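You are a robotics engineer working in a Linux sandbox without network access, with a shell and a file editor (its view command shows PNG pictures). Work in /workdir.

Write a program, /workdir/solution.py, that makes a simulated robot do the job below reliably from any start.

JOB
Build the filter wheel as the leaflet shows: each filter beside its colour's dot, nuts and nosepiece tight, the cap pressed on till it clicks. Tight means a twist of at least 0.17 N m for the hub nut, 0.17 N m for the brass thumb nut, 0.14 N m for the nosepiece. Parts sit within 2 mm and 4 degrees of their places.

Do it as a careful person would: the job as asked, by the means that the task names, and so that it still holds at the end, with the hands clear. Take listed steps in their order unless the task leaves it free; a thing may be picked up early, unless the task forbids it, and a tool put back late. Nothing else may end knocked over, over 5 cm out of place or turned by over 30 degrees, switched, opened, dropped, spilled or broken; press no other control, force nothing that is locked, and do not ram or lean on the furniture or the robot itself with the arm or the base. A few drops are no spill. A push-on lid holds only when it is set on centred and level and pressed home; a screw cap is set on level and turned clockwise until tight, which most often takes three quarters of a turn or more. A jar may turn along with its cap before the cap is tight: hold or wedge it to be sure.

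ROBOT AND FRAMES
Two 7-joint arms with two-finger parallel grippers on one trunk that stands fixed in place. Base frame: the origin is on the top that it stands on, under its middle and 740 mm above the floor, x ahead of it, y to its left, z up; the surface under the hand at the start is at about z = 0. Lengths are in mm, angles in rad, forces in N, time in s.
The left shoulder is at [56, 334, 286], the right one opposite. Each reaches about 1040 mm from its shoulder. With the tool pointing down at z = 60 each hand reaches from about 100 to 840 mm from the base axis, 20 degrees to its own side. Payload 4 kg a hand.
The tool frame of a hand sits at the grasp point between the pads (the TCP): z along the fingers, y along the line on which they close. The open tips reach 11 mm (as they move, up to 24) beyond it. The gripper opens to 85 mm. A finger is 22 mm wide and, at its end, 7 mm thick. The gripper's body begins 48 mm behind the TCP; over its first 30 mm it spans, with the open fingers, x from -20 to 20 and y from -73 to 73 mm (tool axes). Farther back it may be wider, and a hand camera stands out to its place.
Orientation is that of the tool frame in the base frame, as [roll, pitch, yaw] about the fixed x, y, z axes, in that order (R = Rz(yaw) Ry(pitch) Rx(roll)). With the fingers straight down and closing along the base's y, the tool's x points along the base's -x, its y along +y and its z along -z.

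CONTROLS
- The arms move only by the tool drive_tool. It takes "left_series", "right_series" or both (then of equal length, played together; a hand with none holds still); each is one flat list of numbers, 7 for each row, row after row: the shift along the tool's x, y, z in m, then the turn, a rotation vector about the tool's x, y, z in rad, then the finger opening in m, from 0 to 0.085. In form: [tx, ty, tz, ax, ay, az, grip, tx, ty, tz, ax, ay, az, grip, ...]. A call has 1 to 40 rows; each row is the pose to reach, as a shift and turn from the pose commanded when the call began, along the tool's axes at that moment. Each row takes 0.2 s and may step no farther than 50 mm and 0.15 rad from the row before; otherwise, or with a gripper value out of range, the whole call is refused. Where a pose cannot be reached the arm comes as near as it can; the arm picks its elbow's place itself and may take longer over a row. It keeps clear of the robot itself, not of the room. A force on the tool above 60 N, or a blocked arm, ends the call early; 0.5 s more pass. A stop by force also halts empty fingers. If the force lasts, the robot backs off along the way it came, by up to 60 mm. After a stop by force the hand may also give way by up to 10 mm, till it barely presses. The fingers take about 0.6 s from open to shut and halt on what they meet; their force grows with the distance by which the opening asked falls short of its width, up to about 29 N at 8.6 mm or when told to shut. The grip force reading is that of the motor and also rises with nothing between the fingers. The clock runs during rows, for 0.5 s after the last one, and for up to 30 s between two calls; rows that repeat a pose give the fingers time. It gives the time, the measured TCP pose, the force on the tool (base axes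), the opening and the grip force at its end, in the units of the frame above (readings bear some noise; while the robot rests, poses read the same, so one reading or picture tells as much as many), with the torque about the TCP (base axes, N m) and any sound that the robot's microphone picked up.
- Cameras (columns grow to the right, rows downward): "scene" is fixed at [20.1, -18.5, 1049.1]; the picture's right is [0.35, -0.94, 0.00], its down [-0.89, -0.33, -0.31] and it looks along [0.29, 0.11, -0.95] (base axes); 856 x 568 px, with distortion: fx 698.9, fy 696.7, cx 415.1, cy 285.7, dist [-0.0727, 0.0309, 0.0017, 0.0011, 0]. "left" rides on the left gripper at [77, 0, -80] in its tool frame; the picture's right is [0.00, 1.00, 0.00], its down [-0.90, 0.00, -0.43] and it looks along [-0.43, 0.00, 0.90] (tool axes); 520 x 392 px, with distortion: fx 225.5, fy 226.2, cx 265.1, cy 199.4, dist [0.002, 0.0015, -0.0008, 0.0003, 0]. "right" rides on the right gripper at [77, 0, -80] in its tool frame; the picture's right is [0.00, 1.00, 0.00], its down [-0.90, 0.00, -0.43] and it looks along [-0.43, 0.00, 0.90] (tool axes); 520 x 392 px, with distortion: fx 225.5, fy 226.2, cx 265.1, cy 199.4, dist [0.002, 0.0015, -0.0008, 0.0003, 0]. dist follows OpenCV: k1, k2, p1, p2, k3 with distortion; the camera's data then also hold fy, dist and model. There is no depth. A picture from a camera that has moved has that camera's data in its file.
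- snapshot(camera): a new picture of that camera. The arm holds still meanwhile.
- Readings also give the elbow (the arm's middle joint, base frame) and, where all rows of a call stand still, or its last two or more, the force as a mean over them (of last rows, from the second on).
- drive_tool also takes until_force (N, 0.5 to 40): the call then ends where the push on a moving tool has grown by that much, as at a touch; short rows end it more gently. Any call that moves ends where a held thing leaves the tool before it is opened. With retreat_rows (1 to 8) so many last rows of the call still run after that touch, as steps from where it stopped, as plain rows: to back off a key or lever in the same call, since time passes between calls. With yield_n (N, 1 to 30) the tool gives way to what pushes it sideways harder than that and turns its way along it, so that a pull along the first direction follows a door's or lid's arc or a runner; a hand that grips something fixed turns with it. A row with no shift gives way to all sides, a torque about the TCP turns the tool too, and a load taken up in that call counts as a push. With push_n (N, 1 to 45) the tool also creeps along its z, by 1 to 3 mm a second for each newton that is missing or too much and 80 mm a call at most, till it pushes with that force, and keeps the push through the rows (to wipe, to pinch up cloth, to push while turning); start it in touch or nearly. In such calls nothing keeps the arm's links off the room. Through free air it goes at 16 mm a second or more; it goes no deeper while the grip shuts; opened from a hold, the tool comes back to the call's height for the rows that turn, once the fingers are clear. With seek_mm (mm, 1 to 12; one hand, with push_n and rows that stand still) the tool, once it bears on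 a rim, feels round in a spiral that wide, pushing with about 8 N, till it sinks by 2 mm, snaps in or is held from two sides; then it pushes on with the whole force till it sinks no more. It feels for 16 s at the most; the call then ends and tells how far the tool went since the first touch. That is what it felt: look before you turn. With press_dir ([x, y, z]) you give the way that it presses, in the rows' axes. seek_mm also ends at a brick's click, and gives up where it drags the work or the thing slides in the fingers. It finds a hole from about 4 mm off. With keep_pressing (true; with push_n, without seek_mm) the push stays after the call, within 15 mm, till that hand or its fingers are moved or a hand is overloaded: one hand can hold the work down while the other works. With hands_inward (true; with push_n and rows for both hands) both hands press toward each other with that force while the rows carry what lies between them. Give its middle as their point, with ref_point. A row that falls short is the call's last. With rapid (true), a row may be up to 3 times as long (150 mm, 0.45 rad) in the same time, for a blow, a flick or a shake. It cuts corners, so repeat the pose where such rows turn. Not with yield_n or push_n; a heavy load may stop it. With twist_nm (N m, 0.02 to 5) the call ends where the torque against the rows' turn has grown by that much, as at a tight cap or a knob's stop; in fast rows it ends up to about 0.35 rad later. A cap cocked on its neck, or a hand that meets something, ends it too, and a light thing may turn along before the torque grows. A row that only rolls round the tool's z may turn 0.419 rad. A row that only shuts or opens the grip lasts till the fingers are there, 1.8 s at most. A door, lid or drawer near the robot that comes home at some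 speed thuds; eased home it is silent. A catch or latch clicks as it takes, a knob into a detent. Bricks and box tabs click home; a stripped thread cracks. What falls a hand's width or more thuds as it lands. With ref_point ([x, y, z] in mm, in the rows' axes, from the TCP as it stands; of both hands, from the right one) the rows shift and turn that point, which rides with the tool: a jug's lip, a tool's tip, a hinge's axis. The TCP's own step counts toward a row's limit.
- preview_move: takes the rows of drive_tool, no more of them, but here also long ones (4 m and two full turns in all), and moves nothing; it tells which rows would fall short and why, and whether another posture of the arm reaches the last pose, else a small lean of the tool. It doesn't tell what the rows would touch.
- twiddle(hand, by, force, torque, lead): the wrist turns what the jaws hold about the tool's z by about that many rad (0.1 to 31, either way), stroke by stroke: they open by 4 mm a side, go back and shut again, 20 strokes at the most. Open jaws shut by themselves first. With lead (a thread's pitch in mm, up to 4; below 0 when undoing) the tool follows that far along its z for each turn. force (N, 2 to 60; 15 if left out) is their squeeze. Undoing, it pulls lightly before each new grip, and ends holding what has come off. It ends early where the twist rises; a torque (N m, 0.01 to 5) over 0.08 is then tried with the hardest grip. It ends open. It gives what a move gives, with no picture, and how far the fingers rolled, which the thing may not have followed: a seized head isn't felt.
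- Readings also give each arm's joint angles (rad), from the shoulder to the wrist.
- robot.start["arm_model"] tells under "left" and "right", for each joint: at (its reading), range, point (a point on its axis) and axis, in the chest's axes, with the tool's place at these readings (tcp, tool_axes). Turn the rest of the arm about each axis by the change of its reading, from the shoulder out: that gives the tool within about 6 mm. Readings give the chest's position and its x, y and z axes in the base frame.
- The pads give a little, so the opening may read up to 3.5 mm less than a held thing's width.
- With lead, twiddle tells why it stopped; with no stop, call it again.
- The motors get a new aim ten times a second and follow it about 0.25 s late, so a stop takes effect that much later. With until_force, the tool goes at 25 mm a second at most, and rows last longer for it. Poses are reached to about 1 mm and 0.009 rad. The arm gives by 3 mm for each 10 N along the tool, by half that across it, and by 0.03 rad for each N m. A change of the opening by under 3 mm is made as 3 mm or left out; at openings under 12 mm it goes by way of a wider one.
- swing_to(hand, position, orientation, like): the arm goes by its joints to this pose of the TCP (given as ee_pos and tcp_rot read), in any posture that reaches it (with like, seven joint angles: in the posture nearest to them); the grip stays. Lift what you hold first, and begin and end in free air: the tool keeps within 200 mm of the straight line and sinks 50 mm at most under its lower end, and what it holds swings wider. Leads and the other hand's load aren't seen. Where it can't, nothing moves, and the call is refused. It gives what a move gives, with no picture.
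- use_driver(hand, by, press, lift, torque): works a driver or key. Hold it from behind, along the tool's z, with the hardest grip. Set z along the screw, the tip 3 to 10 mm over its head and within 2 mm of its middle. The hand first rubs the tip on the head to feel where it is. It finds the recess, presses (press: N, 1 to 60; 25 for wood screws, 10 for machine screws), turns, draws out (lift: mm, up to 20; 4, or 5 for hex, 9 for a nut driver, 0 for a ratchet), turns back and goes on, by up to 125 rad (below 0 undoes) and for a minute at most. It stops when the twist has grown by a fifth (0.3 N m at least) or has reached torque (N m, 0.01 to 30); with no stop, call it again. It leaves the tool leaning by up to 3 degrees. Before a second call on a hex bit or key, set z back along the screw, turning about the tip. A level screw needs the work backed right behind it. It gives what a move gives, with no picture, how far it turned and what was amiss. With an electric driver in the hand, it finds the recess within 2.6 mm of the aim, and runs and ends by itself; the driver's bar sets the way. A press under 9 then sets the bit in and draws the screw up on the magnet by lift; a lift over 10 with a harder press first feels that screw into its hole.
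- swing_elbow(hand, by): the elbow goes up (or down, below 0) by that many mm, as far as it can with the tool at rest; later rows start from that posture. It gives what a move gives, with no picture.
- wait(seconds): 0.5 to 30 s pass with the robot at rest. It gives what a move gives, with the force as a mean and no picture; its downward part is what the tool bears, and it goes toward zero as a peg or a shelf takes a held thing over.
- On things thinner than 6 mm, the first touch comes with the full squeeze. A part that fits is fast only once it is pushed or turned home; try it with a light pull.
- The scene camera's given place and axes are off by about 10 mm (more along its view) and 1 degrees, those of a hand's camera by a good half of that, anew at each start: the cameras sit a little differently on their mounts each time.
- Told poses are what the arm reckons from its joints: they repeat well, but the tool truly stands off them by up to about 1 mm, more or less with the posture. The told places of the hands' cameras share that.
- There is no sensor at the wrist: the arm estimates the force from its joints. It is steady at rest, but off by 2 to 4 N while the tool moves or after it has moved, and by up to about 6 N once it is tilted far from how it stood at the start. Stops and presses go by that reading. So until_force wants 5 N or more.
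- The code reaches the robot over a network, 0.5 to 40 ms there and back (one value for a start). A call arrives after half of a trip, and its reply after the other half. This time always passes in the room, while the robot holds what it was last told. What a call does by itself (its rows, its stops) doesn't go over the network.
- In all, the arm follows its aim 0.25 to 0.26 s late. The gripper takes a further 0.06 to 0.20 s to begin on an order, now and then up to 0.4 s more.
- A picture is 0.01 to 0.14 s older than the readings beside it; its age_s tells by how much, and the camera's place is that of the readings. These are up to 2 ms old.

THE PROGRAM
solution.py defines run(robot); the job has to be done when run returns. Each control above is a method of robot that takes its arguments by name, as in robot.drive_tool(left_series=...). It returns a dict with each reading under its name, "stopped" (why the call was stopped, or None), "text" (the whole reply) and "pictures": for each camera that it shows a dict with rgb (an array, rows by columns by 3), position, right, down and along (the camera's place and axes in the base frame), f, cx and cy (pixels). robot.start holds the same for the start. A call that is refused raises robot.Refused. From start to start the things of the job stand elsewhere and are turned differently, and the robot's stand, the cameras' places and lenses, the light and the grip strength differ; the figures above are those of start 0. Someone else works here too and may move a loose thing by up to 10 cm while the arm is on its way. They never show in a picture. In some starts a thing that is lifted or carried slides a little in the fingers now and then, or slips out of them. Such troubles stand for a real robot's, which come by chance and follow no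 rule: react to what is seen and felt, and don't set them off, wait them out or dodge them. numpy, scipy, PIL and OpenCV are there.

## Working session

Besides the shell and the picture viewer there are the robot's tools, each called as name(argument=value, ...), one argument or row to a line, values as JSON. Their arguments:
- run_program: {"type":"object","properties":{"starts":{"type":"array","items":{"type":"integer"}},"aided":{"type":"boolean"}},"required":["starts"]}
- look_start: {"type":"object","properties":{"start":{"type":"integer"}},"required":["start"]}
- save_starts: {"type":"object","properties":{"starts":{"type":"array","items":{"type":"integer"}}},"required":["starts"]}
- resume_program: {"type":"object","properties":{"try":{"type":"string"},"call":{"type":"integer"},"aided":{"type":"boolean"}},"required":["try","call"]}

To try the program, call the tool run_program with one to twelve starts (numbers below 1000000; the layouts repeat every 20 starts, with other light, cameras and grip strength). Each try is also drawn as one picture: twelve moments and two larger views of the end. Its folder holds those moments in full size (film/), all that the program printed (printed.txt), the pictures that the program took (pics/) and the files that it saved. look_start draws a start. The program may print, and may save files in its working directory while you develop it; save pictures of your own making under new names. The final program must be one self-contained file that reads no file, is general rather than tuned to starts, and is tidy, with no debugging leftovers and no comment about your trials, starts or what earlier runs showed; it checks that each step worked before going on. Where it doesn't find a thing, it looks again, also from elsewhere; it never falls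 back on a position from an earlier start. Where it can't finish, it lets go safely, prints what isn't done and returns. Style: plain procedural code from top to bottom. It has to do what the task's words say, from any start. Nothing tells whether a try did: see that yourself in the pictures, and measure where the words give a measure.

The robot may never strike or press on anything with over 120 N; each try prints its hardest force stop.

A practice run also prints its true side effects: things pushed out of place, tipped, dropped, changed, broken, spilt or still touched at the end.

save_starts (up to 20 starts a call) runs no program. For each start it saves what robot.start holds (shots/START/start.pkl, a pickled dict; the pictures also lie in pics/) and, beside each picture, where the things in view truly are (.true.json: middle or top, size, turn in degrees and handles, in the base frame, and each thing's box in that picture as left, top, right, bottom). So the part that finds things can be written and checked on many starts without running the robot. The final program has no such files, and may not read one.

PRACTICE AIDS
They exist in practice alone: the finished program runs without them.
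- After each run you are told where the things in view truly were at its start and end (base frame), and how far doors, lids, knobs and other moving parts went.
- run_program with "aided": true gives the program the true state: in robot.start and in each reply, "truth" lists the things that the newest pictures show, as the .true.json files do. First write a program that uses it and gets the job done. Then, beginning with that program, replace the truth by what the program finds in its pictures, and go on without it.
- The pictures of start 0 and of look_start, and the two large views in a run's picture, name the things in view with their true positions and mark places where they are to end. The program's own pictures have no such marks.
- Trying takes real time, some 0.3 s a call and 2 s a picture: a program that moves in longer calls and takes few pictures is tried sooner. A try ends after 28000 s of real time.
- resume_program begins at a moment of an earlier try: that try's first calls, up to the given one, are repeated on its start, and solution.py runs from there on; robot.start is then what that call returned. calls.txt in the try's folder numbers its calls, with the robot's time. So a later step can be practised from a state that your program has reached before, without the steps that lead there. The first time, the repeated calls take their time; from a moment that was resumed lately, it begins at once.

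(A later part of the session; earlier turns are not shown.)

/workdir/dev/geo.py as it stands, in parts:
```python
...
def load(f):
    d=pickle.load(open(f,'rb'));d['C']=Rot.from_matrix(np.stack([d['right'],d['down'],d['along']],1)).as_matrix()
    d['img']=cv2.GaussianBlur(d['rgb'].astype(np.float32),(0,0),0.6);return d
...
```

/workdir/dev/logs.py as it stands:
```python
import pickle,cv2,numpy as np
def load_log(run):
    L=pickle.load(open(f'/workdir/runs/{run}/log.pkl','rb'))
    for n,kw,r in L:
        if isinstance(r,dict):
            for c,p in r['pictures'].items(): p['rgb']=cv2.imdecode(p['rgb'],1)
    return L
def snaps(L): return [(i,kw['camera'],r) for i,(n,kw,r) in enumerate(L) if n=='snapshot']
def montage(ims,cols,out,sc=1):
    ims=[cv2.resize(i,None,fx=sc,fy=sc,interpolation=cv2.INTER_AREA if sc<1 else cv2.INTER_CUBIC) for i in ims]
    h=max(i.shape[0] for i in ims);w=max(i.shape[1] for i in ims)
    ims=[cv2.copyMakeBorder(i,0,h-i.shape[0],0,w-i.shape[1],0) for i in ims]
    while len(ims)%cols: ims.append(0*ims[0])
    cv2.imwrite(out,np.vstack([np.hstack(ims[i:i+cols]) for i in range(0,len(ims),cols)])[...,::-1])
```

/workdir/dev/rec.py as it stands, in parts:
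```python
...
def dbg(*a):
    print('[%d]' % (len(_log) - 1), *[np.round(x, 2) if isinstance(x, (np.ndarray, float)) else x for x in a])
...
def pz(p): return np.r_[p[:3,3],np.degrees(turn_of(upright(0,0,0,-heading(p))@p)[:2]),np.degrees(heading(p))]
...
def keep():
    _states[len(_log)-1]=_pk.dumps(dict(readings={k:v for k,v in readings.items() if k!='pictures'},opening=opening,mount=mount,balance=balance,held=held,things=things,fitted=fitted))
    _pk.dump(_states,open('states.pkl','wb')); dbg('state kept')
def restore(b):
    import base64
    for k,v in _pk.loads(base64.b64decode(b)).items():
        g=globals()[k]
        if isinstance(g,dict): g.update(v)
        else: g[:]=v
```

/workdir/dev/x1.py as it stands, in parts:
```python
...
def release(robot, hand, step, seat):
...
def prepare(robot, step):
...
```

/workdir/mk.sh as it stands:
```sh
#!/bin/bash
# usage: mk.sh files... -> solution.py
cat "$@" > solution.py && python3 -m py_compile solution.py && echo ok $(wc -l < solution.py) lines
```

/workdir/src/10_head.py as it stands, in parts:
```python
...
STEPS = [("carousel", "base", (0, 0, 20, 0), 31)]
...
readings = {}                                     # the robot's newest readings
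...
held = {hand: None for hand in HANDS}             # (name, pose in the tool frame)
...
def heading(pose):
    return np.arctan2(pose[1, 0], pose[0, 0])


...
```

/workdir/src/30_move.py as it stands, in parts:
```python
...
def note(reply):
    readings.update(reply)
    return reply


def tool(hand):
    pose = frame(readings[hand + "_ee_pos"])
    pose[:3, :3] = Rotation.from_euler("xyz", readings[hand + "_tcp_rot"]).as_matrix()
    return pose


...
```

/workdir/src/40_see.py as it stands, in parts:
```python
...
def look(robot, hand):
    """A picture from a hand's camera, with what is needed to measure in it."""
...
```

```bash
cd /workdir && cut -c1-150 runs/009_start34/printed.txt | grep -v "^$" | head -130
```

```text
[28] calibrated left [272.48 -85.4    0.     0.     0.    47.37] 0.92 0.87 [ 67.96   4.33 -73.05]
[46] calibrated right [273.29 -85.76   0.     0.     0.    47.19] 0.97 0.94 [ 74.19  -2.38 -81.65]
[47] found cover [ 462.78 -220.73    0.      0.      0.    -93.03] 0.84
[47] found carousel [444.32 155.42   0.     0.     0.   -86.17] 0.88
[47] found keeper [ 414.45 -477.65    0.      0.      0.    176.39] 0.99
[47] found cap [ 475.16 -370.26    0.      0.      0.      0.  ] 0.92
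[47] found nosepiece [566.75 337.57   0.     0.     0.     0.  ] 0.9
[47] found red filter [309.72 115.42   0.     0.     0.     0.  ] 0.94
[47] found orange filter [260.74 109.32   0.     0.     0.     0.  ] 0.88
[47] found yellow filter [401.75 407.06   0.     0.     0.     0.  ] 0.98
[47] found green filter [185.05 199.8    0.     0.     0.     0.  ] 0.92
[47] found blue filter [360.79 296.05   0.     0.     0.     0.  ] 0.88
[47] found purple filter [247.58 166.13   0.     0.     0.     0.  ] 0.88
[47] found hub nut [ 272.5  -239.27    0.      0.      0.      0.  ] 0.97
[47] found thumb nut [ 313.37 -290.87    0.      0.      0.      0.  ] 0.98
[47] found thumb nut [ 215.77 -416.86    0.      0.      0.      0.  ] 0.96
[47] missing []
[47] state kept
[47] ===== carousel right 3.46 -0.46 1.87
[49]  look1 [445.5  154.96   0.     0.     0.   -86.29] 0.98
[51]  look2 [445.47 155.15   0.18   0.     0.   -86.22] 0.99
[52]  at [ 0.23 -0.73 -0.08  0.21  0.11 -0.1 ] [0.5, 0.5, -0.1]
[54]  shut 22.0 29.3 [445.82 156.     0.18   0.     0.   -86.19] 0.96 [0.3, 0.3, -0.6]
[56]  in hand [-0.01  0.01  0.    0.    0.    0.01] 0.94 22.0
[59]  in hand [ 0.04 -0.02  0.    0.    0.    0.01] 0.94 22.0
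[59]  ref1 [273.21 -86.06   0.     0.     0.    47.25] 0.93
[61]  in hand [ 0.05 -0.02  0.    0.    0.    0.  ] 0.96 22.0
[61]  ref2 alone [273.21 -85.59   0.     0.     0.    47.26]
[61]  ref2 [273.28 -85.9   -0.78   0.     0.    47.27] 0.96
[62]   align [-0.46  0.45  0.04] [ 0.19  0.22 -0.31]
[63]   align [-0.3   0.57  0.24] [ 0.25  0.32 -0.31]
[64]   align [ 0.14 -0.55 -0.56] [ 0.19  0.22 -0.31]
[65]   align [ 0.3  -0.43 -0.16] [ 0.25  0.32 -0.31]
[66]   align [0.   0.67 0.54] [ 0.25  0.32 -0.31]
   #69 drive_tool t=143.0 stopped in row 25 (right hand): the force on the tool changed by as much as was asked; the commanded pose now lies on the ro
[69]  down [-0.14 -0.21  0.66  0.19  0.22 -0.31] [-1.1, -0.3, 0.9]
[70]  in hand [ 0.04 -0.03  0.    0.   -0.    0.  ] 0.96 22.0
[75]  placed [ 0.24  0.01 19.92  0.    0.   -0.25] 0.99 base [273.26 -85.7    0.03   0.     0.    47.21] 0.65
[75] state kept
[75] ===== red filter left 4.23 6.02 5.27
[79]  look1 [309.47 115.74   0.     0.     0.     0.  ] 0.92
[81]  look2 [309.03 115.99  -1.17   0.     0.     0.  ] 0.86
[82]  at [ 0.06 -0.03  0.19 -0.09 -0.29  0.01] [1.6, 0.9, 1.7]
[84]  shut 28.0 29.5 [308.65 116.02  -1.17   0.     0.     0.  ] 0.48 [1.6, 0.9, 1.8]
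[86]  in hand [-0.09 -0.1   0.    0.   -0.   -0.  ] 0.3 28.0
[88]  in hand [ 0.11 -0.08  0.    0.    0.    0.  ] 0.43 28.0
[88]  ref1 [272.67 -85.46  19.92   0.     0.    47.15] 0.87
[90]  in hand [ 0.27 -0.18  0.   -0.   -0.    0.  ] 0.36 28.0
[90]  ref2 alone [272.78 -85.77  19.92   0.     0.    47.26]
[90]  ref2 [272.64 -85.48  19.53   0.     0.    47.14] 0.87
[91]   align [-0.28 -0.18 -0.39] [ 0.24 -0.24  0.14]
[92]   align [0.39 0.17 0.81] [ 0.21 -0.35  0.14]
[93]   align [-0.71 -0.33 -0.09] [ 0.21 -0.35  0.14]
[94]   align [ 0.49 -0.03 -0.09] [ 0.21 -0.35  0.14]
[95]   align [ 0.39  0.07 -0.19] [ 0.21 -0.35  0.14]
   #98 drive_tool t=173.4 stopped in row 7 (left hand): the force on the tool changed by as much as was asked; the commanded pose now lies on the row'
[98]  down [ 0.91  0.07  2.79  0.21 -0.35  0.14] [-1.0, -0.1, -0.5]
[99]  in hand [ 0.14 -0.63  0.   -0.   -0.    0.  ] 0.38 28.0
[104]  placed [  0.14 -39.35  21.42   0.     0.   -90.53] 0.7 base [272.46 -85.6   -0.2    0.     0.    47.47] 0.72
[104] state kept
[104] ===== orange filter left 4.06 5.24 5.01
[106]  look1 [260.6  109.56   0.     0.     0.     0.  ] 0.88
[108]  look2 [260.48 109.67  -0.13   0.     0.     0.  ] 0.86
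[109]  at [-0.07  0.06  0.64 -0.09 -0.11 -0.01] [0.6, -1.5, -0.5]
[111]  shut 28.0 29.4 [260.41 109.57  -0.13   0.     0.     0.  ] 0.53 [0.5, -1.5, -0.3]
[113]  in hand [ 0.4   0.29  0.    0.    0.   -0.  ] 0.43 28.0
[115]  in hand [ 0.19  0.02  0.    0.   -0.   -0.  ] 0.46 28.0
[115]  ref1 [272.38 -85.14  19.92   0.     0.    47.44] 0.89
[117]  in hand [0.24 0.11 0.   0.   0.   0.  ] 0.44 28.0
[117]  ref2 alone [272.5  -85.31  19.92   0.     0.    47.47]
[117]  ref2 [272.35 -85.22  19.64   0.     0.    47.45] 0.89
[118]   align [0.1  0.3  0.06] [-0.3   0.29  0.13]
[119]   align [ 0.1   0.3  -0.04] [-0.3   0.29  0.13]
[120]   align [ 0.1   0.3  -0.04] [-0.3   0.29  0.13]
[121]   align [-0.7  -1.    0.06] [-0.3   0.29  0.13]
[122]   align [0.1  0.4  0.26] [-0.3   0.29  0.13]
   #125 drive_tool t=198.2 stopped in row 8 (left hand): the force on the tool changed by as much as was asked; the commanded pose now lies on the row
[125]  down [-0.23 -0.36 -0.86 -0.3   0.29  0.13] [0.0, -0.6, 2.0]
[126]  in hand [ 0.4  -0.13  0.   -0.   -0.    0.  ] 0.51 28.0
[131]  placed [ 35.33 -18.54  19.87   0.     0.   -60.4 ] 0.94 base [272.24 -85.52  -0.32   0.     0.    47.33] 0.75
[131] state kept
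[131] ===== yellow filter left 3.86 0.26 5.27
[133]  look1 [402.33 407.76   0.     0.     0.     0.  ] 0.92
[135]  look2 [402.03 407.6   -0.61   0.     0.     0.  ] 0.88
[136]  at [ 0.65 -0.24 -0.44  0.09  0.4  -0.3 ] [0.1, 0.1, 1.2]
[138]  shut 27.5 29.9 [401.56 408.08  -0.61   0.     0.     0.  ] 0.5 [-0.1, 0.4, 1.5]
[140]  in hand [ 0.05 -0.15  0.    0.    0.   -0.  ] 0.5 27.5
[142]  in hand [ 0.07 -0.22  0.    0.   -0.   -0.  ] 0.44 27.5
[142]  ref1 [272.39 -85.26  19.92   0.     0.    49.23] 0.89
[144]  in hand [-0.12  0.07  0.    0.    0.    0.  ] 0.48 27.5
[144]  ref2 alone [272.43 -85.66  19.92   0.     0.    49.26]
[144]  ref2 [272.4  -85.56  19.7    0.     0.    49.18] 0.86
[145]   align [ 0.36  0.22 -0.18] [ 0.31 -0.03  0.09]
[146]   align [-0.54  0.02 -0.38] [ 0.31 -0.03  0.09]
[147]   align [ 0.36  0.12 -0.08] [ 0.31 -0.03  0.09]
[148]   align [ 0.36  0.12 -0.08] [ 0.31 -0.03  0.09]
[149]   align [-0.74 -0.18 -0.08] [ 0.31 -0.03  0.09]
   #152 drive_tool t=227.0 stopped in row 8 (left hand): the force on the tool changed by as much as was asked; the commanded pose now lies on the row
[152]  down [ 0.22 -0.02 -1.42  0.31 -0.03  0.09] [1.2, 1.5, 2.2]
[153]  in hand [-0.05  0.15 -0.    0.   -0.   -0.  ] 0.61 27.5
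[158]  placed [  33.38   20.59   20.44    0.      0.   -120.71] 0.92 base [272.37 -85.34  -0.49   0.     0.    47.35] 0.85
[158] state kept
[158] ===== purple filter left 4.39 5.76 4.22
[160]  look1 [247.25 166.63   0.     0.     0.     0.  ] 0.82
[162]  look2 [246.81 166.77  -0.97   0.     0.     0.  ] 0.72
[163]  at [-0.13 -0.19 -0.8   0.03  0.46  0.08] [-0.7, -0.8, 0.8]
[165]  shut 28.0 29.9 [246.63 167.26  -0.97   0.     0.     0.  ] 0.32 [-0.7, -0.5, 1.1]
[167]  in hand [ 0.02 -0.03  0.   -0.    0.   -0.  ] 0.29 28.0
[169]  in hand [ 0.16  0.02  0.    0.   -0.   -0.  ] 0.18 28.0
[169]  ref1 [272.46 -85.69  19.92   0.     0.    49.42] 0.88
[171]  in hand [ 0.05 -0.05  0.    0.   -0.    0.  ] 0.18 28.0
[171]  ref2 alone [272.27 -85.96  19.92   0.     0.    49.57]
[171]  ref2 [272.42 -85.7   19.53   0.     0.    49.4 ] 0.86
[172]   align [ 0.78 -0.    0.6 ] [-0.14  0.01  0.09]
[173]   align [-0.99  0.35 -0.2 ] [-0.19 -0.09  0.09]
[174]   align [ 0.61  0.25 -0.4 ] [-0.19 -0.09  0.09]
[175]   align [-0.69 -0.55  0.8 ] [-0.19 -0.09  0.09]
[176]   align [ 0.41  0.05 -0.5 ] [-0.19 -0.09  0.09]
   #179 drive_tool t=252.7 stopped in row 8 (left hand): the force on the tool changed by as much as was asked; the commanded pose now lies on the row
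[179]  down [-0.43  0.4  -1.1  -0.19 -0.09  0.09] [-0.7, 0.7, 0.6]
[180]  in hand [ 0.04 -0.09 -0.    0.   -0.    0.  ] 0.12 28.0
[185]  placed [ -33.7   -21.4    21.11    0.      0.   -135.38] 0.82 base [272.33 -85.26  -0.44   0.     0.    47.39] 0.7
[185] state kept
[185] ===== blue filter left 3.83 6.02 -1.28
[187]  look1 [361.17 296.01   0.     0.     0.     0.  ] 0.87
[189]  look2 [361.11 296.09   0.01   0.     0.     0.  ] 0.77
[190]  at [-0.05  0.21  0.18  0.09  0.11  0.3 ] [2.5, -1.0, 2.3]
[192]  shut 28.0 30.2 [360.91 296.15   0.01   0.     0.     0.  ] 0.36 [2.3, -1.2, 2.5]
[194]  in hand [0.09 0.14 0.   0.   0.   0.  ] 0.37 28.0
[196]  in hand [ 0.06 -0.03  0.    0.   -0.    0.  ] 0.36 28.0
```

```bash
cd /workdir && python3 - <<'E'
exec(open('dev/logs.py').read())
L=load_log('009_start34');S=snaps(L)
sel=[r['pictures'][c]['rgb'] for i,c,r in S if 38<i<66 or 215<i]
print([i for i,c,r in S if 38<i<66 or 215<i])
sel=sel[2:8]+sel[12:18]+sel[22:]
montage(sel[:20],4,'v/a.png',0.9)
E
```

```text
[40, 42, 44, 46, 49, 51, 54, 56, 59, 61, 217, 220, 222, 224, 226, 233, 235, 238, 240, 242, 244, 247, 249, 252, 254, 258, 260, 263, 265]
```

View /workdir/v/a.png

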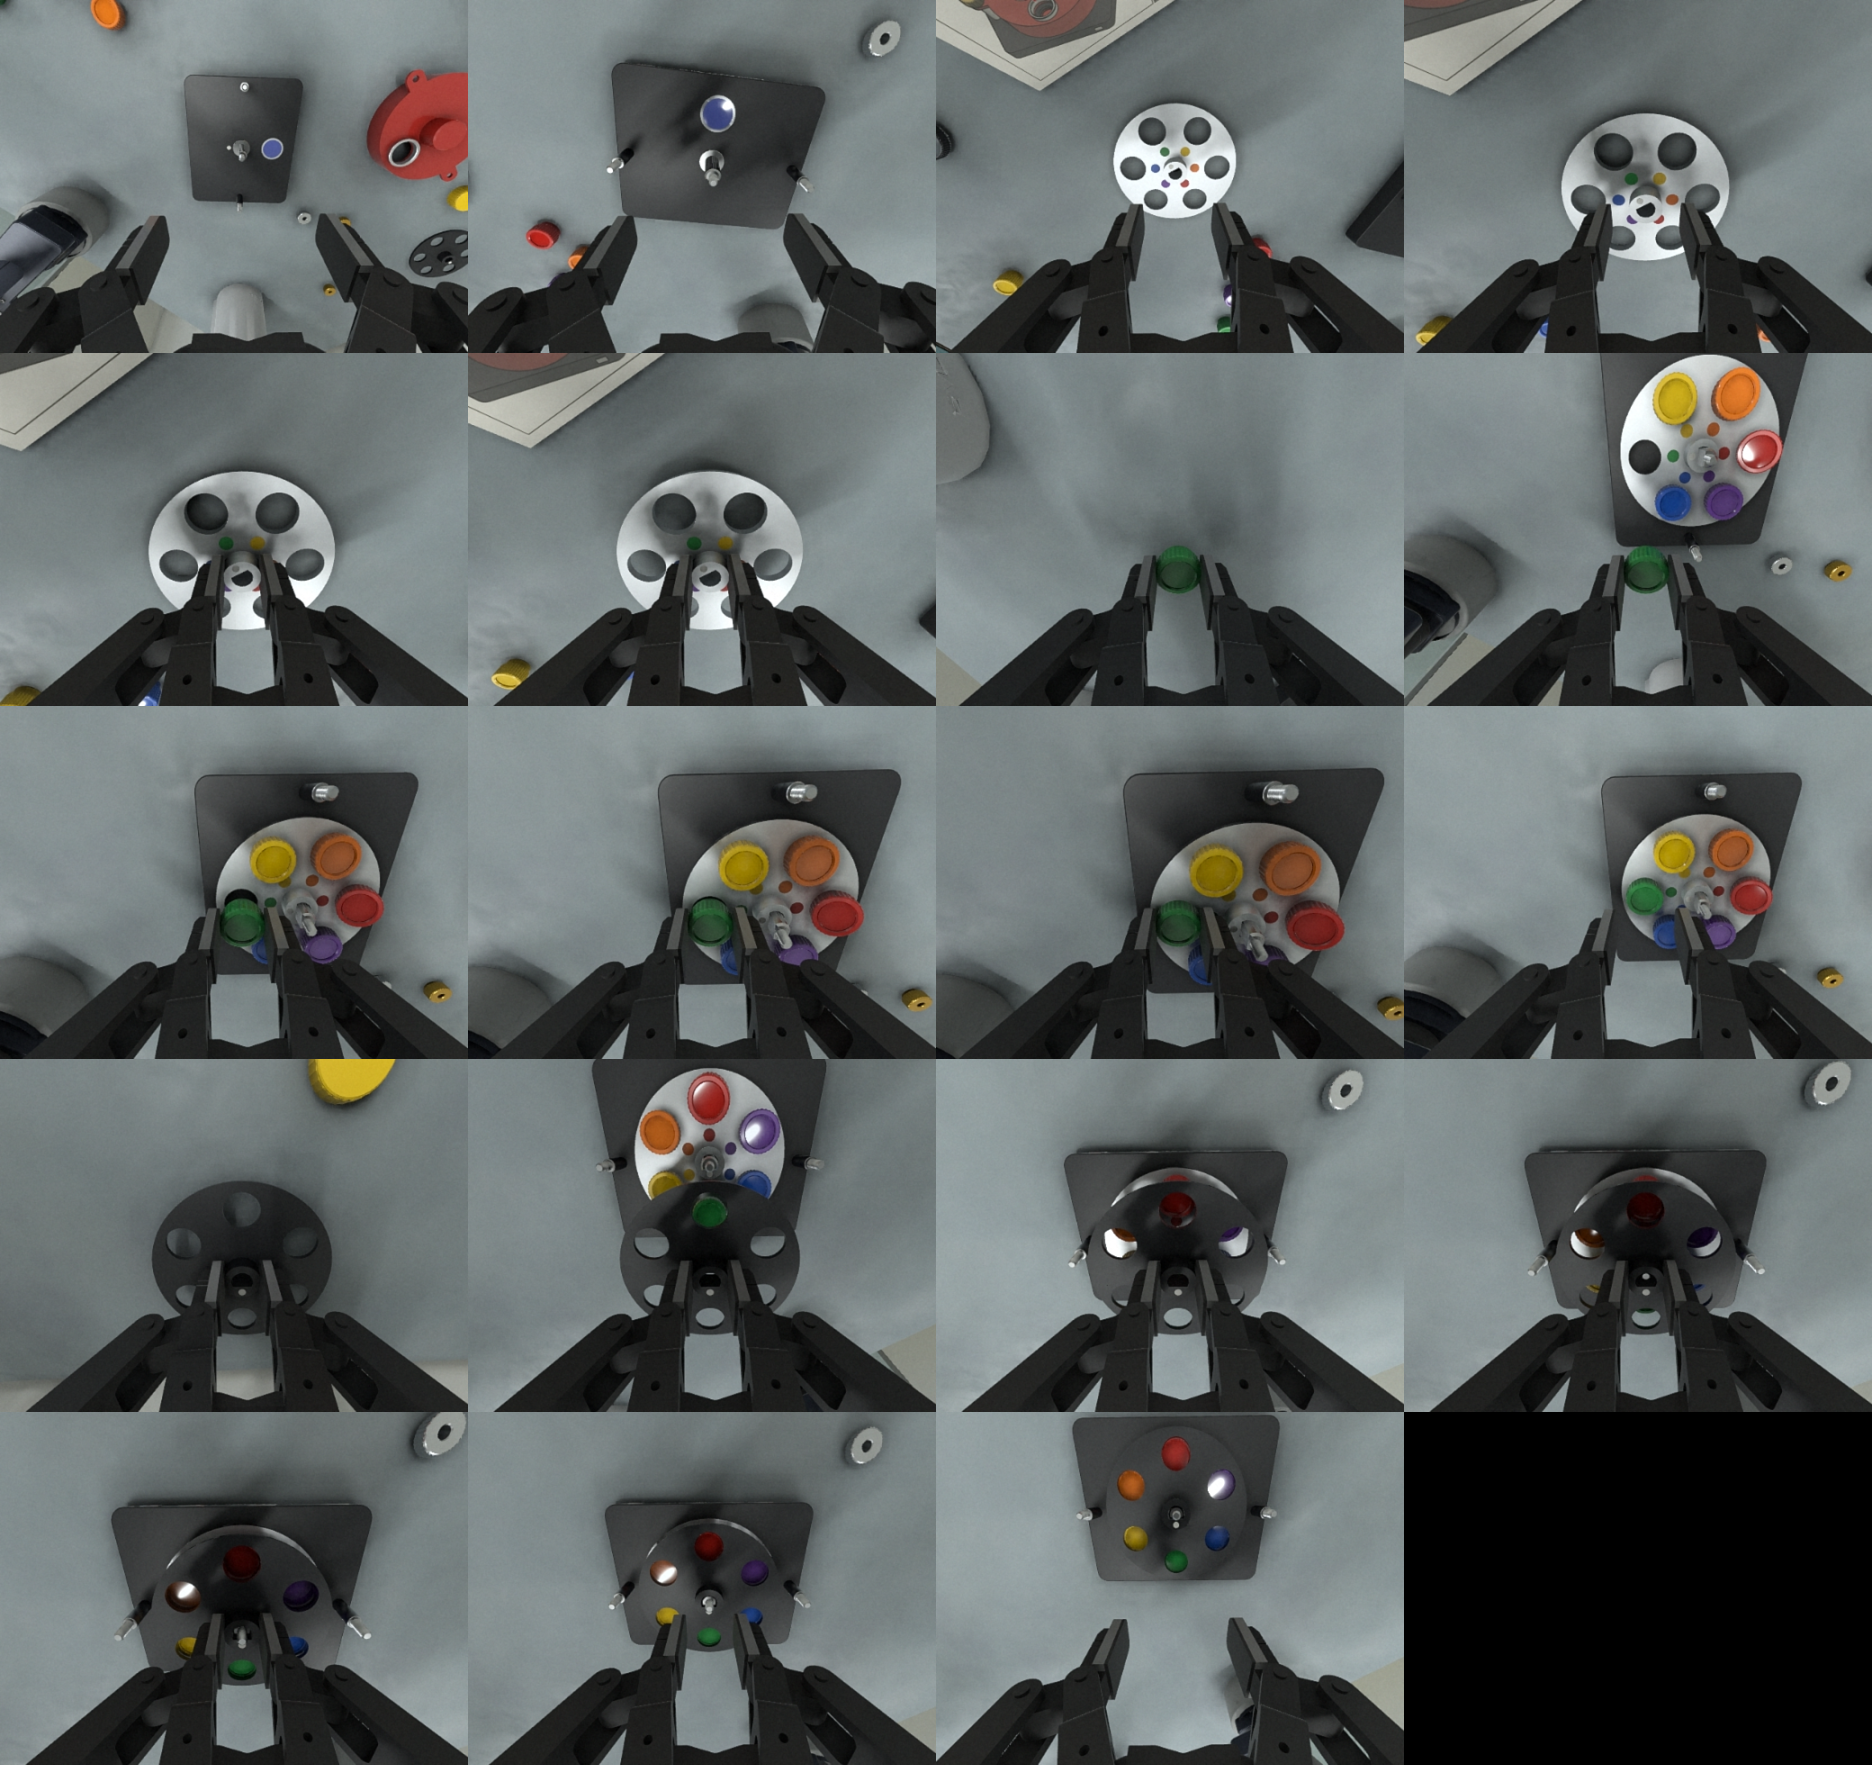

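```bash
cd /workdir && cat > dev/st.py <<'E'
import sys,pickle,base64
S=pickle.load(open(f'/workdir/runs/{sys.argv[1]}/states.pkl','rb'))
print('STATE=%r'%base64.b64encode(S[int(sys.argv[2])]).decode())
E
python3 dev/st.py 009_start34 265 > dev/state.py; cat > dev/x2.py <<'E'
def screw(robot, hand, seat, lead):
    for k in range(8):
        r = note(robot.twiddle(hand=hand, by=6.28, lead=lead, torque=0.3))
        dbg(' twiddled', pz(np.linalg.inv(seat) @ tool(hand) @ held[hand][1]), readings[hand + '_opening'], readings[hand + '_wrist_force'], readings[hand + '_joint angles'])
        print(r['text'][-700:] if k == 0 else '')
        look(robot, hand)
        if r['stopped'] or 'tight' in r['text'] or 'rose' in r['text']: break


def run(robot):
    restore(STATE); note(robot.start)
    step = STEPS[8]
    hand, seat = prepare(robot, step)
    keep()
    screw(robot, hand, seat, 1.0)
    release(robot, hand, step, seat)
    keep()
E
./mk.sh src/[1-5]*.py dev/x1.py dev/state.py dev/x2.py dev/rec.py
```

```text
ok 944 lines
```

resume_program(
  try="009_start34",
  call=265,
  aided=true,
)

```text
start 34: the program ran to its end; ended at 624 s after 44 calls; force stops 0; side effects: none; picture: runs/010_start34/film.png
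truly, at the start (base frame, mm): drive base middle [272.0, -86.0, 31.0], turned 47.0 degrees; filter carousel middle [444.0, 155.0, 9.0], turned -86.0 degrees; red filter middle [309.0, 116.0, 8.0], turned 167.0 degrees; orange filter middle [260.0, 110.0, 8.0], turned -14.0 degrees; yellow filter middle [402.0, 407.0, 8.0], turned 4.0 degrees; green filter middle [185.0, 200.0, 8.0], turned -39.0 degrees; blue filter middle [361.0, 296.0, 8.0], turned 47.0 degrees; purple filter middle [247.0, 166.0, 8.0], turned 104.0 degrees; black keeper plate middle [414.0, -477.0, 7.0], turned 177.0 degrees; red wheel cover middle [462.0, -220.0, 24.0], turned -93.0 degrees; hub nut middle [272.0, -239.0, 6.0], turned -117.0 degrees; brass thumb nut middle [313.0, -291.0, 6.0], turned 75.0 degrees; brass thumb nut middle [215.0, -417.0, 6.0], turned -154.0 degrees; nosepiece middle [567.0, 337.0, 20.0], turned 136.0 degrees; yellow dust cap middle [475.0, -370.0, 7.0], turned -99.0 degrees; filter wheel leaflet middle [654.0, 15.0, 133.0], turned -89.0 degrees
truly, at the end (base frame, mm): drive base middle [272.0, -86.0, 31.0], turned 47.0 degrees; filter carousel middle [272.0, -86.0, 29.0], turned 48.0 degrees; red filter middle [301.0, -112.0, 29.0], turned 129.0 degrees; orange filter middle [310.0, -74.0, 29.0], turned -26.0 degrees; yellow filter middle [281.0, -47.0, 29.0], turned -71.0 degrees; green filter middle [243.0, -58.0, 30.0], turned -67.0 degrees; blue filter middle [234.0, -98.0, 29.0], turned -13.0 degrees; purple filter middle [263.0, -125.0, 30.0], turned 14.0 degrees; black keeper plate middle [272.0, -86.0, 44.0], turned 47.0 degrees; red wheel cover middle [462.0, -220.0, 24.0], turned -93.0 degrees; hub nut middle [272.0, -86.0, 56.0], turned -119.0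 degrees; brass thumb nut middle [313.0, -291.0, 6.0], turned 75.0 degrees; brass thumb nut middle [215.0, -417.0, 6.0], turned -154.0 degrees; nosepiece middle [567.0, 337.0, 20.0], turned 136.0 degrees; yellow dust cap middle [475.0, -370.0, 7.0], turned -99.0 degrees; filter wheel leaflet middle [654.0, 15.0, 133.0], turned -89.0 degrees
0.   -0.  ] 0.88 21.5
[23] state kept
   #24 twiddle t=399.1 fingers rolled: 6.283 | strokes: 3
[24]  twiddled [   0.18   -1.7     3.76   -0.64    0.37 -179.8 ] 32.5 [-0.6, 1.4, -1.2] [0.555, 0.874, -0.927, 1.719, 0.831, 0.995, 2.344]
, -1.2]
left_mean force: [-0.4, 1.33, -1.44]
left_wrist_torque: [0.04, -0.21, 0.08]
left_opening: 32.5
left_gripper_force: 0.0
left_joint angles: [0.555, 0.874, -0.927, 1.719, 0.831, 0.995, 2.344]
left_elbow: [336.2, 168.0, 559.1]
right_ee_pos: [341.0, -409.4, 171.6]
right_tcp_rot: [3.136, 0.002, 0.0]
right_wrist_force: [1.2, 0.7, -0.4]
right_mean force: [1.21, 0.66, -0.37]
right_wrist_torque: [-0.05, 0.25, 0.05]
right_opening: 60.0
right_gripper_force: 0.1
right_joint angles: [0.201, 0.168, 0.545, 2.199, -0.113, 0.801, 0.415]
right_elbow: [132.9, -321.1, 700.2]
chest position: [0.1, -0.2, 285.8]
chest axes: [[1.0, 0.0, 0.0], [0.0, 1.0, 0.0], [0.0, 0.0, 1.0]]
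fingers rolled: 6.283
strokes: 3
   #26 twiddle t=430.0 fingers rolled: 6.283 | strokes: 3
[26]  twiddled [  0.17  -0.75   3.46  -0.58   0.62 179.91] 32.5 [-0.2, 0.4, 0.7] [0.548, 0.883, -0.944, 1.724, 0.852, 1.005, 2.33]

   #28 twiddle t=460.2 fingers rolled: 6.283 | strokes: 3
[28]  twiddled [   0.05   -1.09    2.26   -0.44    0.54 -179.57] 32.5 [1.8, 1.8, -1.0] [0.543, 0.89, -0.953, 1.726, 0.862, 1.005, 2.314]

   #30 twiddle t=491.1 fingers rolled: 6.283 | strokes: 3
[30]  twiddled [  -0.04   -0.69    1.26   -0.57    0.57 -179.58] 32.5 [2.9, 0.9, -2.7] [0.545, 0.894, -0.956, 1.726, 0.867, 1.011, 2.309]

   #32 twiddle t=521.9 fingers rolled: 6.283 | strokes: 3
[32]  twiddled [   0.11   -1.28   -0.14   -0.38    0.32 -179.57] 32.5 [-0.1, -0.7, 0.4] [0.538, 0.899, -0.962, 1.728, 0.873, 1.005, 2.307]

   #34 twiddle t=552.8 fingers rolled: 6.283 | strokes: 3
[34]  twiddled [  -0.06   -0.89   -0.63   -0.14    0.51 -179.4 ] 32.5 [0.8, 1.0, -1.9] [0.539, 0.895, -0.96, 1.735, 0.878, 0.998, 2.297]

   #36 twiddle t=598.9 fingers rolled: 6.283 | strokes: 5
[36]  twiddled [  0.19  -2.05   0.17  -0.09   0.76 176.25] 32.8 [-0.1, -0.3, 1.2] [0.536, 0.902, -0.972, 1.733, 0.892, 1.009, 2.361]

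   #38 twiddle t=619.7 fingers rolled: 0.035 | strokes: 2 | stopped: the twist at the wrist rose to the torque asked for
[38]  twiddled [ -0.14  -0.54   0.67  -0.27  -0.96 -19.76] 33.5 [0.1, -0.1, -0.5] [0.937, 0.672, -0.258, 1.751, 0.258, 0.745, 0.023]

[44]  placed [  0.22  -0.06  50.66   0.     0.   -30.27] 0.91 base [272.23 -85.71  -0.79   0.     0.    47.35] 0.86
[44] state kept
cpu 0.9
```

```bash
cd /workdir && head -22 runs/010_start34/printed.txt | cut -c1-200; ls runs/010_start34; tail -30 runs/010_start34/calls.txt | cut -c1-200
```

```text
[0] ===== hub nut left 3.04 4.97 5.27
[3]  look1 [ 271.94 -239.76    0.      0.      0.      0.  ] 0.93
[5]  look2 [ 271.83 -239.1    -1.51    0.      0.      0.  ] 0.87
[6]  at [ 0.43  0.35  0.03  0.09  0.23 -0.11] [-1.4, -0.1, -1.0]
[8]  shut 21.5 29.7 [ 271.38 -238.63   -1.51    0.      0.      0.  ] 0.7 [-1.6, 0.0, -0.7]
[10]  in hand [-0.    0.02  0.   -0.    0.    0.  ] 0.72 21.5
[12]  in hand [-0.01  0.03 -0.    0.    0.   -0.  ] 0.53 21.5
[12]  ref1 [272.51 -85.09   0.     0.     0.    47.48] 0.93
[14]  in hand [ 0.07  0.34  0.    0.   -0.    0.  ] 0.85 21.5
[14]  ref2 alone [272.31 -85.38   0.     0.     0.    47.56]
[14]  ref2 [272.42 -85.21  -0.47   0.     0.    47.46] 0.87
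[15]   align [-0.   -0.4  -0.07] [ 0.16 -0.14 -0.17]
[16]   align [-0.   -0.4  -0.17] [ 0.16 -0.14 -0.17]
[17]   align [-0.5   0.6   0.03] [ 0.16 -0.14 -0.17]
[18]   align [ 0.9  -0.2   0.33] [ 0.16 -0.14 -0.17]
[19]   align [-0.1  -0.3   0.23] [ 0.16 -0.14 -0.17]
   #22 drive_tool t=376.8 stopped in row 8 (left hand): the force on the tool changed by as much as was asked; the commanded pose now lies on the row's line, as far along as the tool got
[22]  down [-0.24  0.05  4.97  0.13 -0.03 -0.17] [-1.8, 0.4, 1.3]
[23]  in hand [-0.04  0.7   0.   -0.    0.   -0.  ] 0.88 21.5
[23] state kept
   #24 twiddle t=399.1 fingers rolled: 6.283 | strokes: 3
[24]  twiddled [   0.18   -1.7     3.76   -0.64    0.37 -179.8 ] 32.5 [-0.6, 1.4, -1.2] [0.555, 0.874, -0.927, 1.719, 0.831, 0.995, 2.344]
calls.txt
film
film.png
log.pkl
pics
printed.txt
solution.py
states.pkl
280 369.9 s drive_tool
281 370.9 s drive_tool
282 371.8 s drive_tool
283 372.8 s drive_tool
284 373.7 s drive_tool
285 374.6 s drive_tool
286 374.7 s snapshot
287 376.8 s drive_tool
288 376.9 s snapshot
289 399.1 s twiddle
290 399.2 s snapshot
291 430.0 s twiddle
292 430.0 s snapshot
293 460.2 s twiddle
294 460.3 s snapshot
295 491.1 s twiddle
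296 491.1 s snapshot
297 521.9 s twiddle
298 522.0 s snapshot
299 552.8 s twiddle
300 552.8 s snapshot
301 598.9 s twiddle
302 599.0 s snapshot
303 619.7 s twiddle
304 619.8 s snapshot
305 620.9 s drive_tool
306 622.2 s drive_tool
307 622.3 s snapshot
308 623.6 s drive_tool
309 623.7 s snapshot
```

```bash
cd /workdir && cat > dev/x2.py <<'E'
def run(robot):
    note(robot.start); h='left'
    def row(a,g): return note(robot.drive_tool(left_series=[0,0,0,0,0,a,g]*3))
    def rep(t): dbg(t, readings[h+'_wrist_torque'], 'yaw %.3f'%heading(tool(h)), readings[h+'_opening'], readings[h+'_gripper_force'], readings[h+'_wrist_force'])
    rep('open'); row(0,0); row(0,0); rep('shut')
    for k in range(12): row(0.006,0); rep('+')
    for k in range(4): row(0.03,0); rep('++')
    row(0,0.033); row(0,0.033); rep('open')
    for tq in (0.3,0.45,0.7,1.2):
        r=note(robot.twiddle(hand=h, by=2.0, lead=1.0, torque=tq)); rep(tq)
E
./mk.sh src/[1-5]*.py dev/x2.py dev/rec.py
```

```text
ok 804 lines
```

resume_program(
  try="010_start34",
  call=303,
  aided=true,
)

```text
start 34: the program ran to its end; ended at 701 s after 24 calls; force stops 0; side effects: none; picture: runs/011_start34/film.png
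truly, at the start (base frame, mm): drive base middle [272.0, -86.0, 31.0], turned 47.0 degrees; filter carousel middle [444.0, 155.0, 9.0], turned -86.0 degrees; red filter middle [309.0, 116.0, 8.0], turned 167.0 degrees; orange filter middle [260.0, 110.0, 8.0], turned -14.0 degrees; yellow filter middle [402.0, 407.0, 8.0], turned 4.0 degrees; green filter middle [185.0, 200.0, 8.0], turned -39.0 degrees; blue filter middle [361.0, 296.0, 8.0], turned 47.0 degrees; purple filter middle [247.0, 166.0, 8.0], turned 104.0 degrees; black keeper plate middle [414.0, -477.0, 7.0], turned 177.0 degrees; red wheel cover middle [462.0, -220.0, 24.0], turned -93.0 degrees; hub nut middle [272.0, -239.0, 6.0], turned -117.0 degrees; brass thumb nut middle [313.0, -291.0, 6.0], turned 75.0 degrees; brass thumb nut middle [215.0, -417.0, 6.0], turned -154.0 degrees; nosepiece middle [567.0, 337.0, 20.0], turned 136.0 degrees; yellow dust cap middle [475.0, -370.0, 7.0], turned -99.0 degrees; filter wheel leaflet middle [654.0, 15.0, 133.0], turned -89.0 degrees
truly, at the end (base frame, mm): drive base middle [272.0, -86.0, 31.0], turned 47.0 degrees; filter carousel middle [272.0, -86.0, 29.0], turned 47.0 degrees; red filter middle [301.0, -112.0, 29.0], turned 129.0 degrees; orange filter middle [310.0, -74.0, 29.0], turned -26.0 degrees; yellow filter middle [281.0, -47.0, 29.0], turned -71.0 degrees; green filter middle [243.0, -58.0, 30.0], turned -67.0 degrees; blue filter middle [234.0, -98.0, 29.0], turned -13.0 degrees; purple filter middle [263.0, -125.0, 30.0], turned 14.0 degrees; black keeper plate middle [272.0, -86.0, 44.0], turned 46.0 degrees; red wheel cover middle [462.0, -220.0, 24.0], turned -93.0 degrees; hub nut middle [272.0, -86.0, 56.0], turned -121.0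 degrees; brass thumb nut middle [313.0, -291.0, 6.0], turned 75.0 degrees; brass thumb nut middle [215.0, -417.0, 6.0], turned -154.0 degrees; nosepiece middle [567.0, 337.0, 20.0], turned 136.0 degrees; yellow dust cap middle [475.0, -370.0, 7.0], turned -99.0 degrees; filter wheel leaflet middle [654.0, 15.0, 133.0], turned -89.0 degrees
[0] open [0.21, 0.02, 0.1] yaw -1.354 33.5 0.0 [0.1, -0.1, -0.5]
[2] shut [0.19, -0.06, 0.05] yaw -1.353 21.5 29.6 [0.0, -0.1, -0.5]
[3] + [0.16, 0.17, 0.29] yaw -1.354 21.5 29.4 [0.0, 0.0, -0.2]
[4] + [0.2, 0.05, 0.42] yaw -1.359 21.5 29.7 [0.2, -0.3, -0.5]
[5] + [0.21, -0.02, 0.39] yaw -1.363 21.5 30.1 [0.1, -0.3, -0.5]
[6] + [0.28, 0.11, 0.24] yaw -1.375 21.5 29.9 [-0.6, 0.0, 1.1]
[7] + [0.22, -0.13, 0.34] yaw -1.379 21.5 30.2 [-0.2, -0.7, -0.1]
[8] + [0.26, 0.1, 0.41] yaw -1.382 21.5 29.8 [-0.1, -0.3, 0.3]
[9] + [0.27, -0.01, 0.32] yaw -1.386 21.5 30.3 [-0.5, -0.1, 0.9]
[10] + [0.22, -0.08, 0.31] yaw -1.400 21.5 29.8 [-0.2, -0.2, 0.2]
[11] + [0.2, 0.03, 0.36] yaw -1.401 21.5 29.7 [0.2, -0.4, 0.2]
[12] + [0.22, 0.13, 0.22] yaw -1.407 21.5 29.9 [0.0, 0.0, 0.7]
[13] + [0.26, -0.01, 0.32] yaw -1.411 21.5 30.1 [-1.2, 1.7, 1.0]
[14] + [0.17, -0.13, 0.1] yaw -1.424 21.5 29.7 [-1.1, 0.3, 0.0]
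[15] ++ [0.19, -0.06, 0.25] yaw -1.447 21.5 29.8 [-0.6, -0.5, 0.9]
[16] ++ [0.2, -0.44, 0.13] yaw -1.482 22.0 29.6 [-1.1, -0.4, -0.9]
[17] ++ [0.26, -0.23, -0.09] yaw -1.511 22.0 29.5 [-0.9, -0.1, -0.1]
[18] ++ [0.32, 0.02, 0.2] yaw -1.545 22.0 30.0 [0.5, -0.7, 0.2]
[20] open [0.34, 0.05, 0.04] yaw -1.545 32.8 0.1 [0.7, -0.5, 0.3]
   #21 twiddle t=655.2 fingers rolled: 0.262 | strokes: 2 | stopped: the twist at the wrist rose to the torque asked for
[21] 0.3 [0.01, -0.06, 0.0] yaw -1.810 33.5 0.1 [-0.6, 0.3, -0.6]
   #22 twiddle t=663.9 fingers rolled: 2.007 | strokes: 2
[22] 0.45 [0.07, -0.37, -0.09] yaw 2.480 32.8 0.0 [-1.3, 0.2, 0.0]
   #23 twiddle t=686.2 fingers rolled: 2.007 | strokes: 3
[23] 0.7 [-0.15, -0.14, -0.04] yaw 2.606 32.8 0.0 [-0.3, 1.9, -0.2]
   #24 twiddle t=700.5 fingers rolled: 2.007 | strokes: 2
[24] 1.2 [-0.22, -0.24, -0.07] yaw 1.663 33.5 0.1 [-1.7, 1.6, -0.1]
cpu 0.2
```

```bash
cd /workdir && python3 dev/st.py 010_start34 44 > dev/state.py; cat > dev/x2.py <<'E'
def screw(robot, hand, seat, lead):
    for k in range(9):
        left = (tool(hand) @ held[hand][1])[2, 3] - seat[2, 3]
        r = note(robot.twiddle(hand=hand, by=6.28, lead=float(np.clip(left, 0.05, lead)), torque=0.2, force=60))
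        dbg(' twiddled', pz(np.linalg.inv(seat) @ tool(hand) @ held[hand][1]), readings[hand + '_opening'], readings[hand + '_wrist_force'], readings[hand + '_joint angles'])
        look(robot, hand)
        if r['stopped'] or 'tight' in r['text'] or 'rose' in r['text']: break


def run(robot):
    restore(STATE); note(robot.start)
    step = STEPS[9]
    hand, seat = prepare(robot, step)
    keep()
    release(robot, hand, step, seat)
    keep()
    for step in STEPS[10], STEPS[12]:
        hand, seat = prepare(robot, step)
        keep()
        screw(robot, hand, seat, 1.0)
        release(robot, hand, step, seat)
        keep()
E
./mk.sh src/[1-5]*.py dev/x1.py dev/state.py dev/x2.py dev/rec.py
```

```text
ok 949 lines
```

resume_program(
  try="010_start34",
  call=309,
  aided=true,
)

```text
start 34: the program ran to its end; ended at 1019 s after 100 calls; force stops 0; side effects: none; picture: runs/012_start34/film.png
truly, at the start (base frame, mm): drive base middle [272.0, -86.0, 31.0], turned 47.0 degrees; filter carousel middle [444.0, 155.0, 9.0], turned -86.0 degrees; red filter middle [309.0, 116.0, 8.0], turned 167.0 degrees; orange filter middle [260.0, 110.0, 8.0], turned -14.0 degrees; yellow filter middle [402.0, 407.0, 8.0], turned 4.0 degrees; green filter middle [185.0, 200.0, 8.0], turned -39.0 degrees; blue filter middle [361.0, 296.0, 8.0], turned 47.0 degrees; purple filter middle [247.0, 166.0, 8.0], turned 104.0 degrees; black keeper plate middle [414.0, -477.0, 7.0], turned 177.0 degrees; red wheel cover middle [462.0, -220.0, 24.0], turned -93.0 degrees; hub nut middle [272.0, -239.0, 6.0], turned -117.0 degrees; brass thumb nut middle [313.0, -291.0, 6.0], turned 75.0 degrees; brass thumb nut middle [215.0, -417.0, 6.0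], turned -154.0 degrees; nosepiece middle [567.0, 337.0, 20.0], turned 136.0 degrees; yellow dust cap middle [475.0, -370.0, 7.0], turned -99.0 degrees; filter wheel leaflet middle [654.0, 15.0, 133.0], turned -89.0 degrees
truly, at the end (base frame, mm): drive base middle [272.0, -86.0, 31.0], turned 47.0 degrees; red filter middle [301.0, -113.0, 29.0], turned 129.0 degrees; black keeper plate middle [272.0, -86.0, 44.0], turned 47.0 degrees; red wheel cover middle [273.0, -86.0, 43.0], turned 48.0 degrees; brass thumb nut middle [321.0, -33.0, 52.0], turned 86.0 degrees; brass thumb nut middle [215.0, -417.0, 6.0], turned -154.0 degrees; nosepiece middle [302.0, -113.0, 68.0], turned 38.0 degrees; yellow dust cap middle [475.0, -370.0, 7.0], turned -99.0 degrees; filter wheel leaflet middle [654.0, 15.0, 133.0], turned -89.0 degrees
7] 32.8 [0.3, 0.5, 0.0] [1.326, 0.621, 0.714, 2.014, -0.634, 0.74, -2.531]
   #62 twiddle t=870.1 fingers rolled: 6.283 | strokes: 3
[62]  twiddled [  -0.17   -0.04    5.74   -1.17   -0.73 -179.76] 32.8 [0.6, 2.0, 0.2] [1.325, 0.625, 0.719, 2.011, -0.642, 0.749, -2.517]
   #64 twiddle t=885.1 fingers rolled: 0.489 | strokes: 2 | stopped: the twist at the wrist rose to the torque asked for
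[64]  twiddled [  -0.04   -0.26    5.44   -1.28   -0.52 -157.76] 33.5 [0.9, 0.7, 0.8] [1.255, 0.6, 0.614, 2.002, -0.555, 0.721, -2.218]
[70]  placed [ 72.14  -0.21  44.77   0.     0.   -14.93] 0.79 base [273.55 -85.59   0.21   0.     0.    47.22] 0.92
[70] state kept
[70] ===== nosepiece left 3.39 1.05 5.54
[74]  look1 [566.92 337.49   0.     0.     0.     0.  ] 0.9
[76]  look2 [566.58 336.82  -1.62   0.     0.     0.  ] 0.94
[77]  at [-0.09  0.08  0.29  0.09 -0.06  0.18] [0.4, -0.1, 1.3]
[79]  shut 30.8 29.4 [566.39 336.45  -1.62   0.     0.     0.  ] 0.78 [0.6, -0.1, 1.5]
[81]  in hand [ 0. -0.  0.  0. -0. -0.] 0.71 30.8
[83]  in hand [ 0.   -0.04  0.   -0.   -0.   -0.  ] 0.71 30.8
[83]  ref1 [272.68 -85.51  17.65   0.     0.    47.63] 0.88
[85]  in hand [ 0.01 -0.05  0.    0.   -0.    0.  ] 0.8 30.8
[85]  ref2 alone [272.64 -85.13  17.65   0.     0.    46.63]
[85]  ref2 [272.69 -85.48  17.96   0.     0.    47.59] 0.87
[86]   align [0.1  0.22 0.58] [-0.02  0.08 -0.15]
   #88 drive_tool t=912.4 stopped in row 8 (left hand): the force on the tool changed by as much as was asked; the commanded pose now lies on the row's line, as far along as the tool got
[88]  down [-0.83 -0.8   2.62 -0.02  0.08 -0.03] [1.8, 0.5, 0.5]
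[89]  in hand [-0.03  0.01  0.   -0.   -0.    0.  ] 0.8 30.8
[89] state kept
   #90 twiddle t=936.0 fingers rolled: 6.283 | strokes: 3
[90]  twiddled [  0.58   0.29   1.73   0.03   0.39 179.76] 46.8 [-2.0, 0.1, -0.4] [0.555, 0.897, -0.922, 1.581, 0.789, 1.065, 2.194]
   #92 twiddle t=970.8 fingers rolled: 6.283 | strokes: 3
[92]  twiddled [   0.83    0.48    0.94   -0.03    1.09 -179.9 ] 46.0 [-1.7, 0.9, -1.9] [0.55, 0.89, -0.913, 1.593, 0.782, 1.04, 2.196]
   #94 twiddle t=1014.8 fingers rolled: 5.655 | strokes: 4 | stopped: the twist at the wrist rose to the torque asked for
[94]  twiddled [   0.8     0.65    0.04    1.24    0.88 -113.81] 46.0 [-0.1, -0.6, 0.5] [0.682, 0.778, -0.632, 1.611, 0.541, 0.909, 1.223]
[100]  placed [   1.15  -40.39   46.89    0.      0.   -149.52] 0.89 base [272.43 -85.92  -0.34   0.     0.    47.22] 0.88
[100] state kept
cpu 2.1
```

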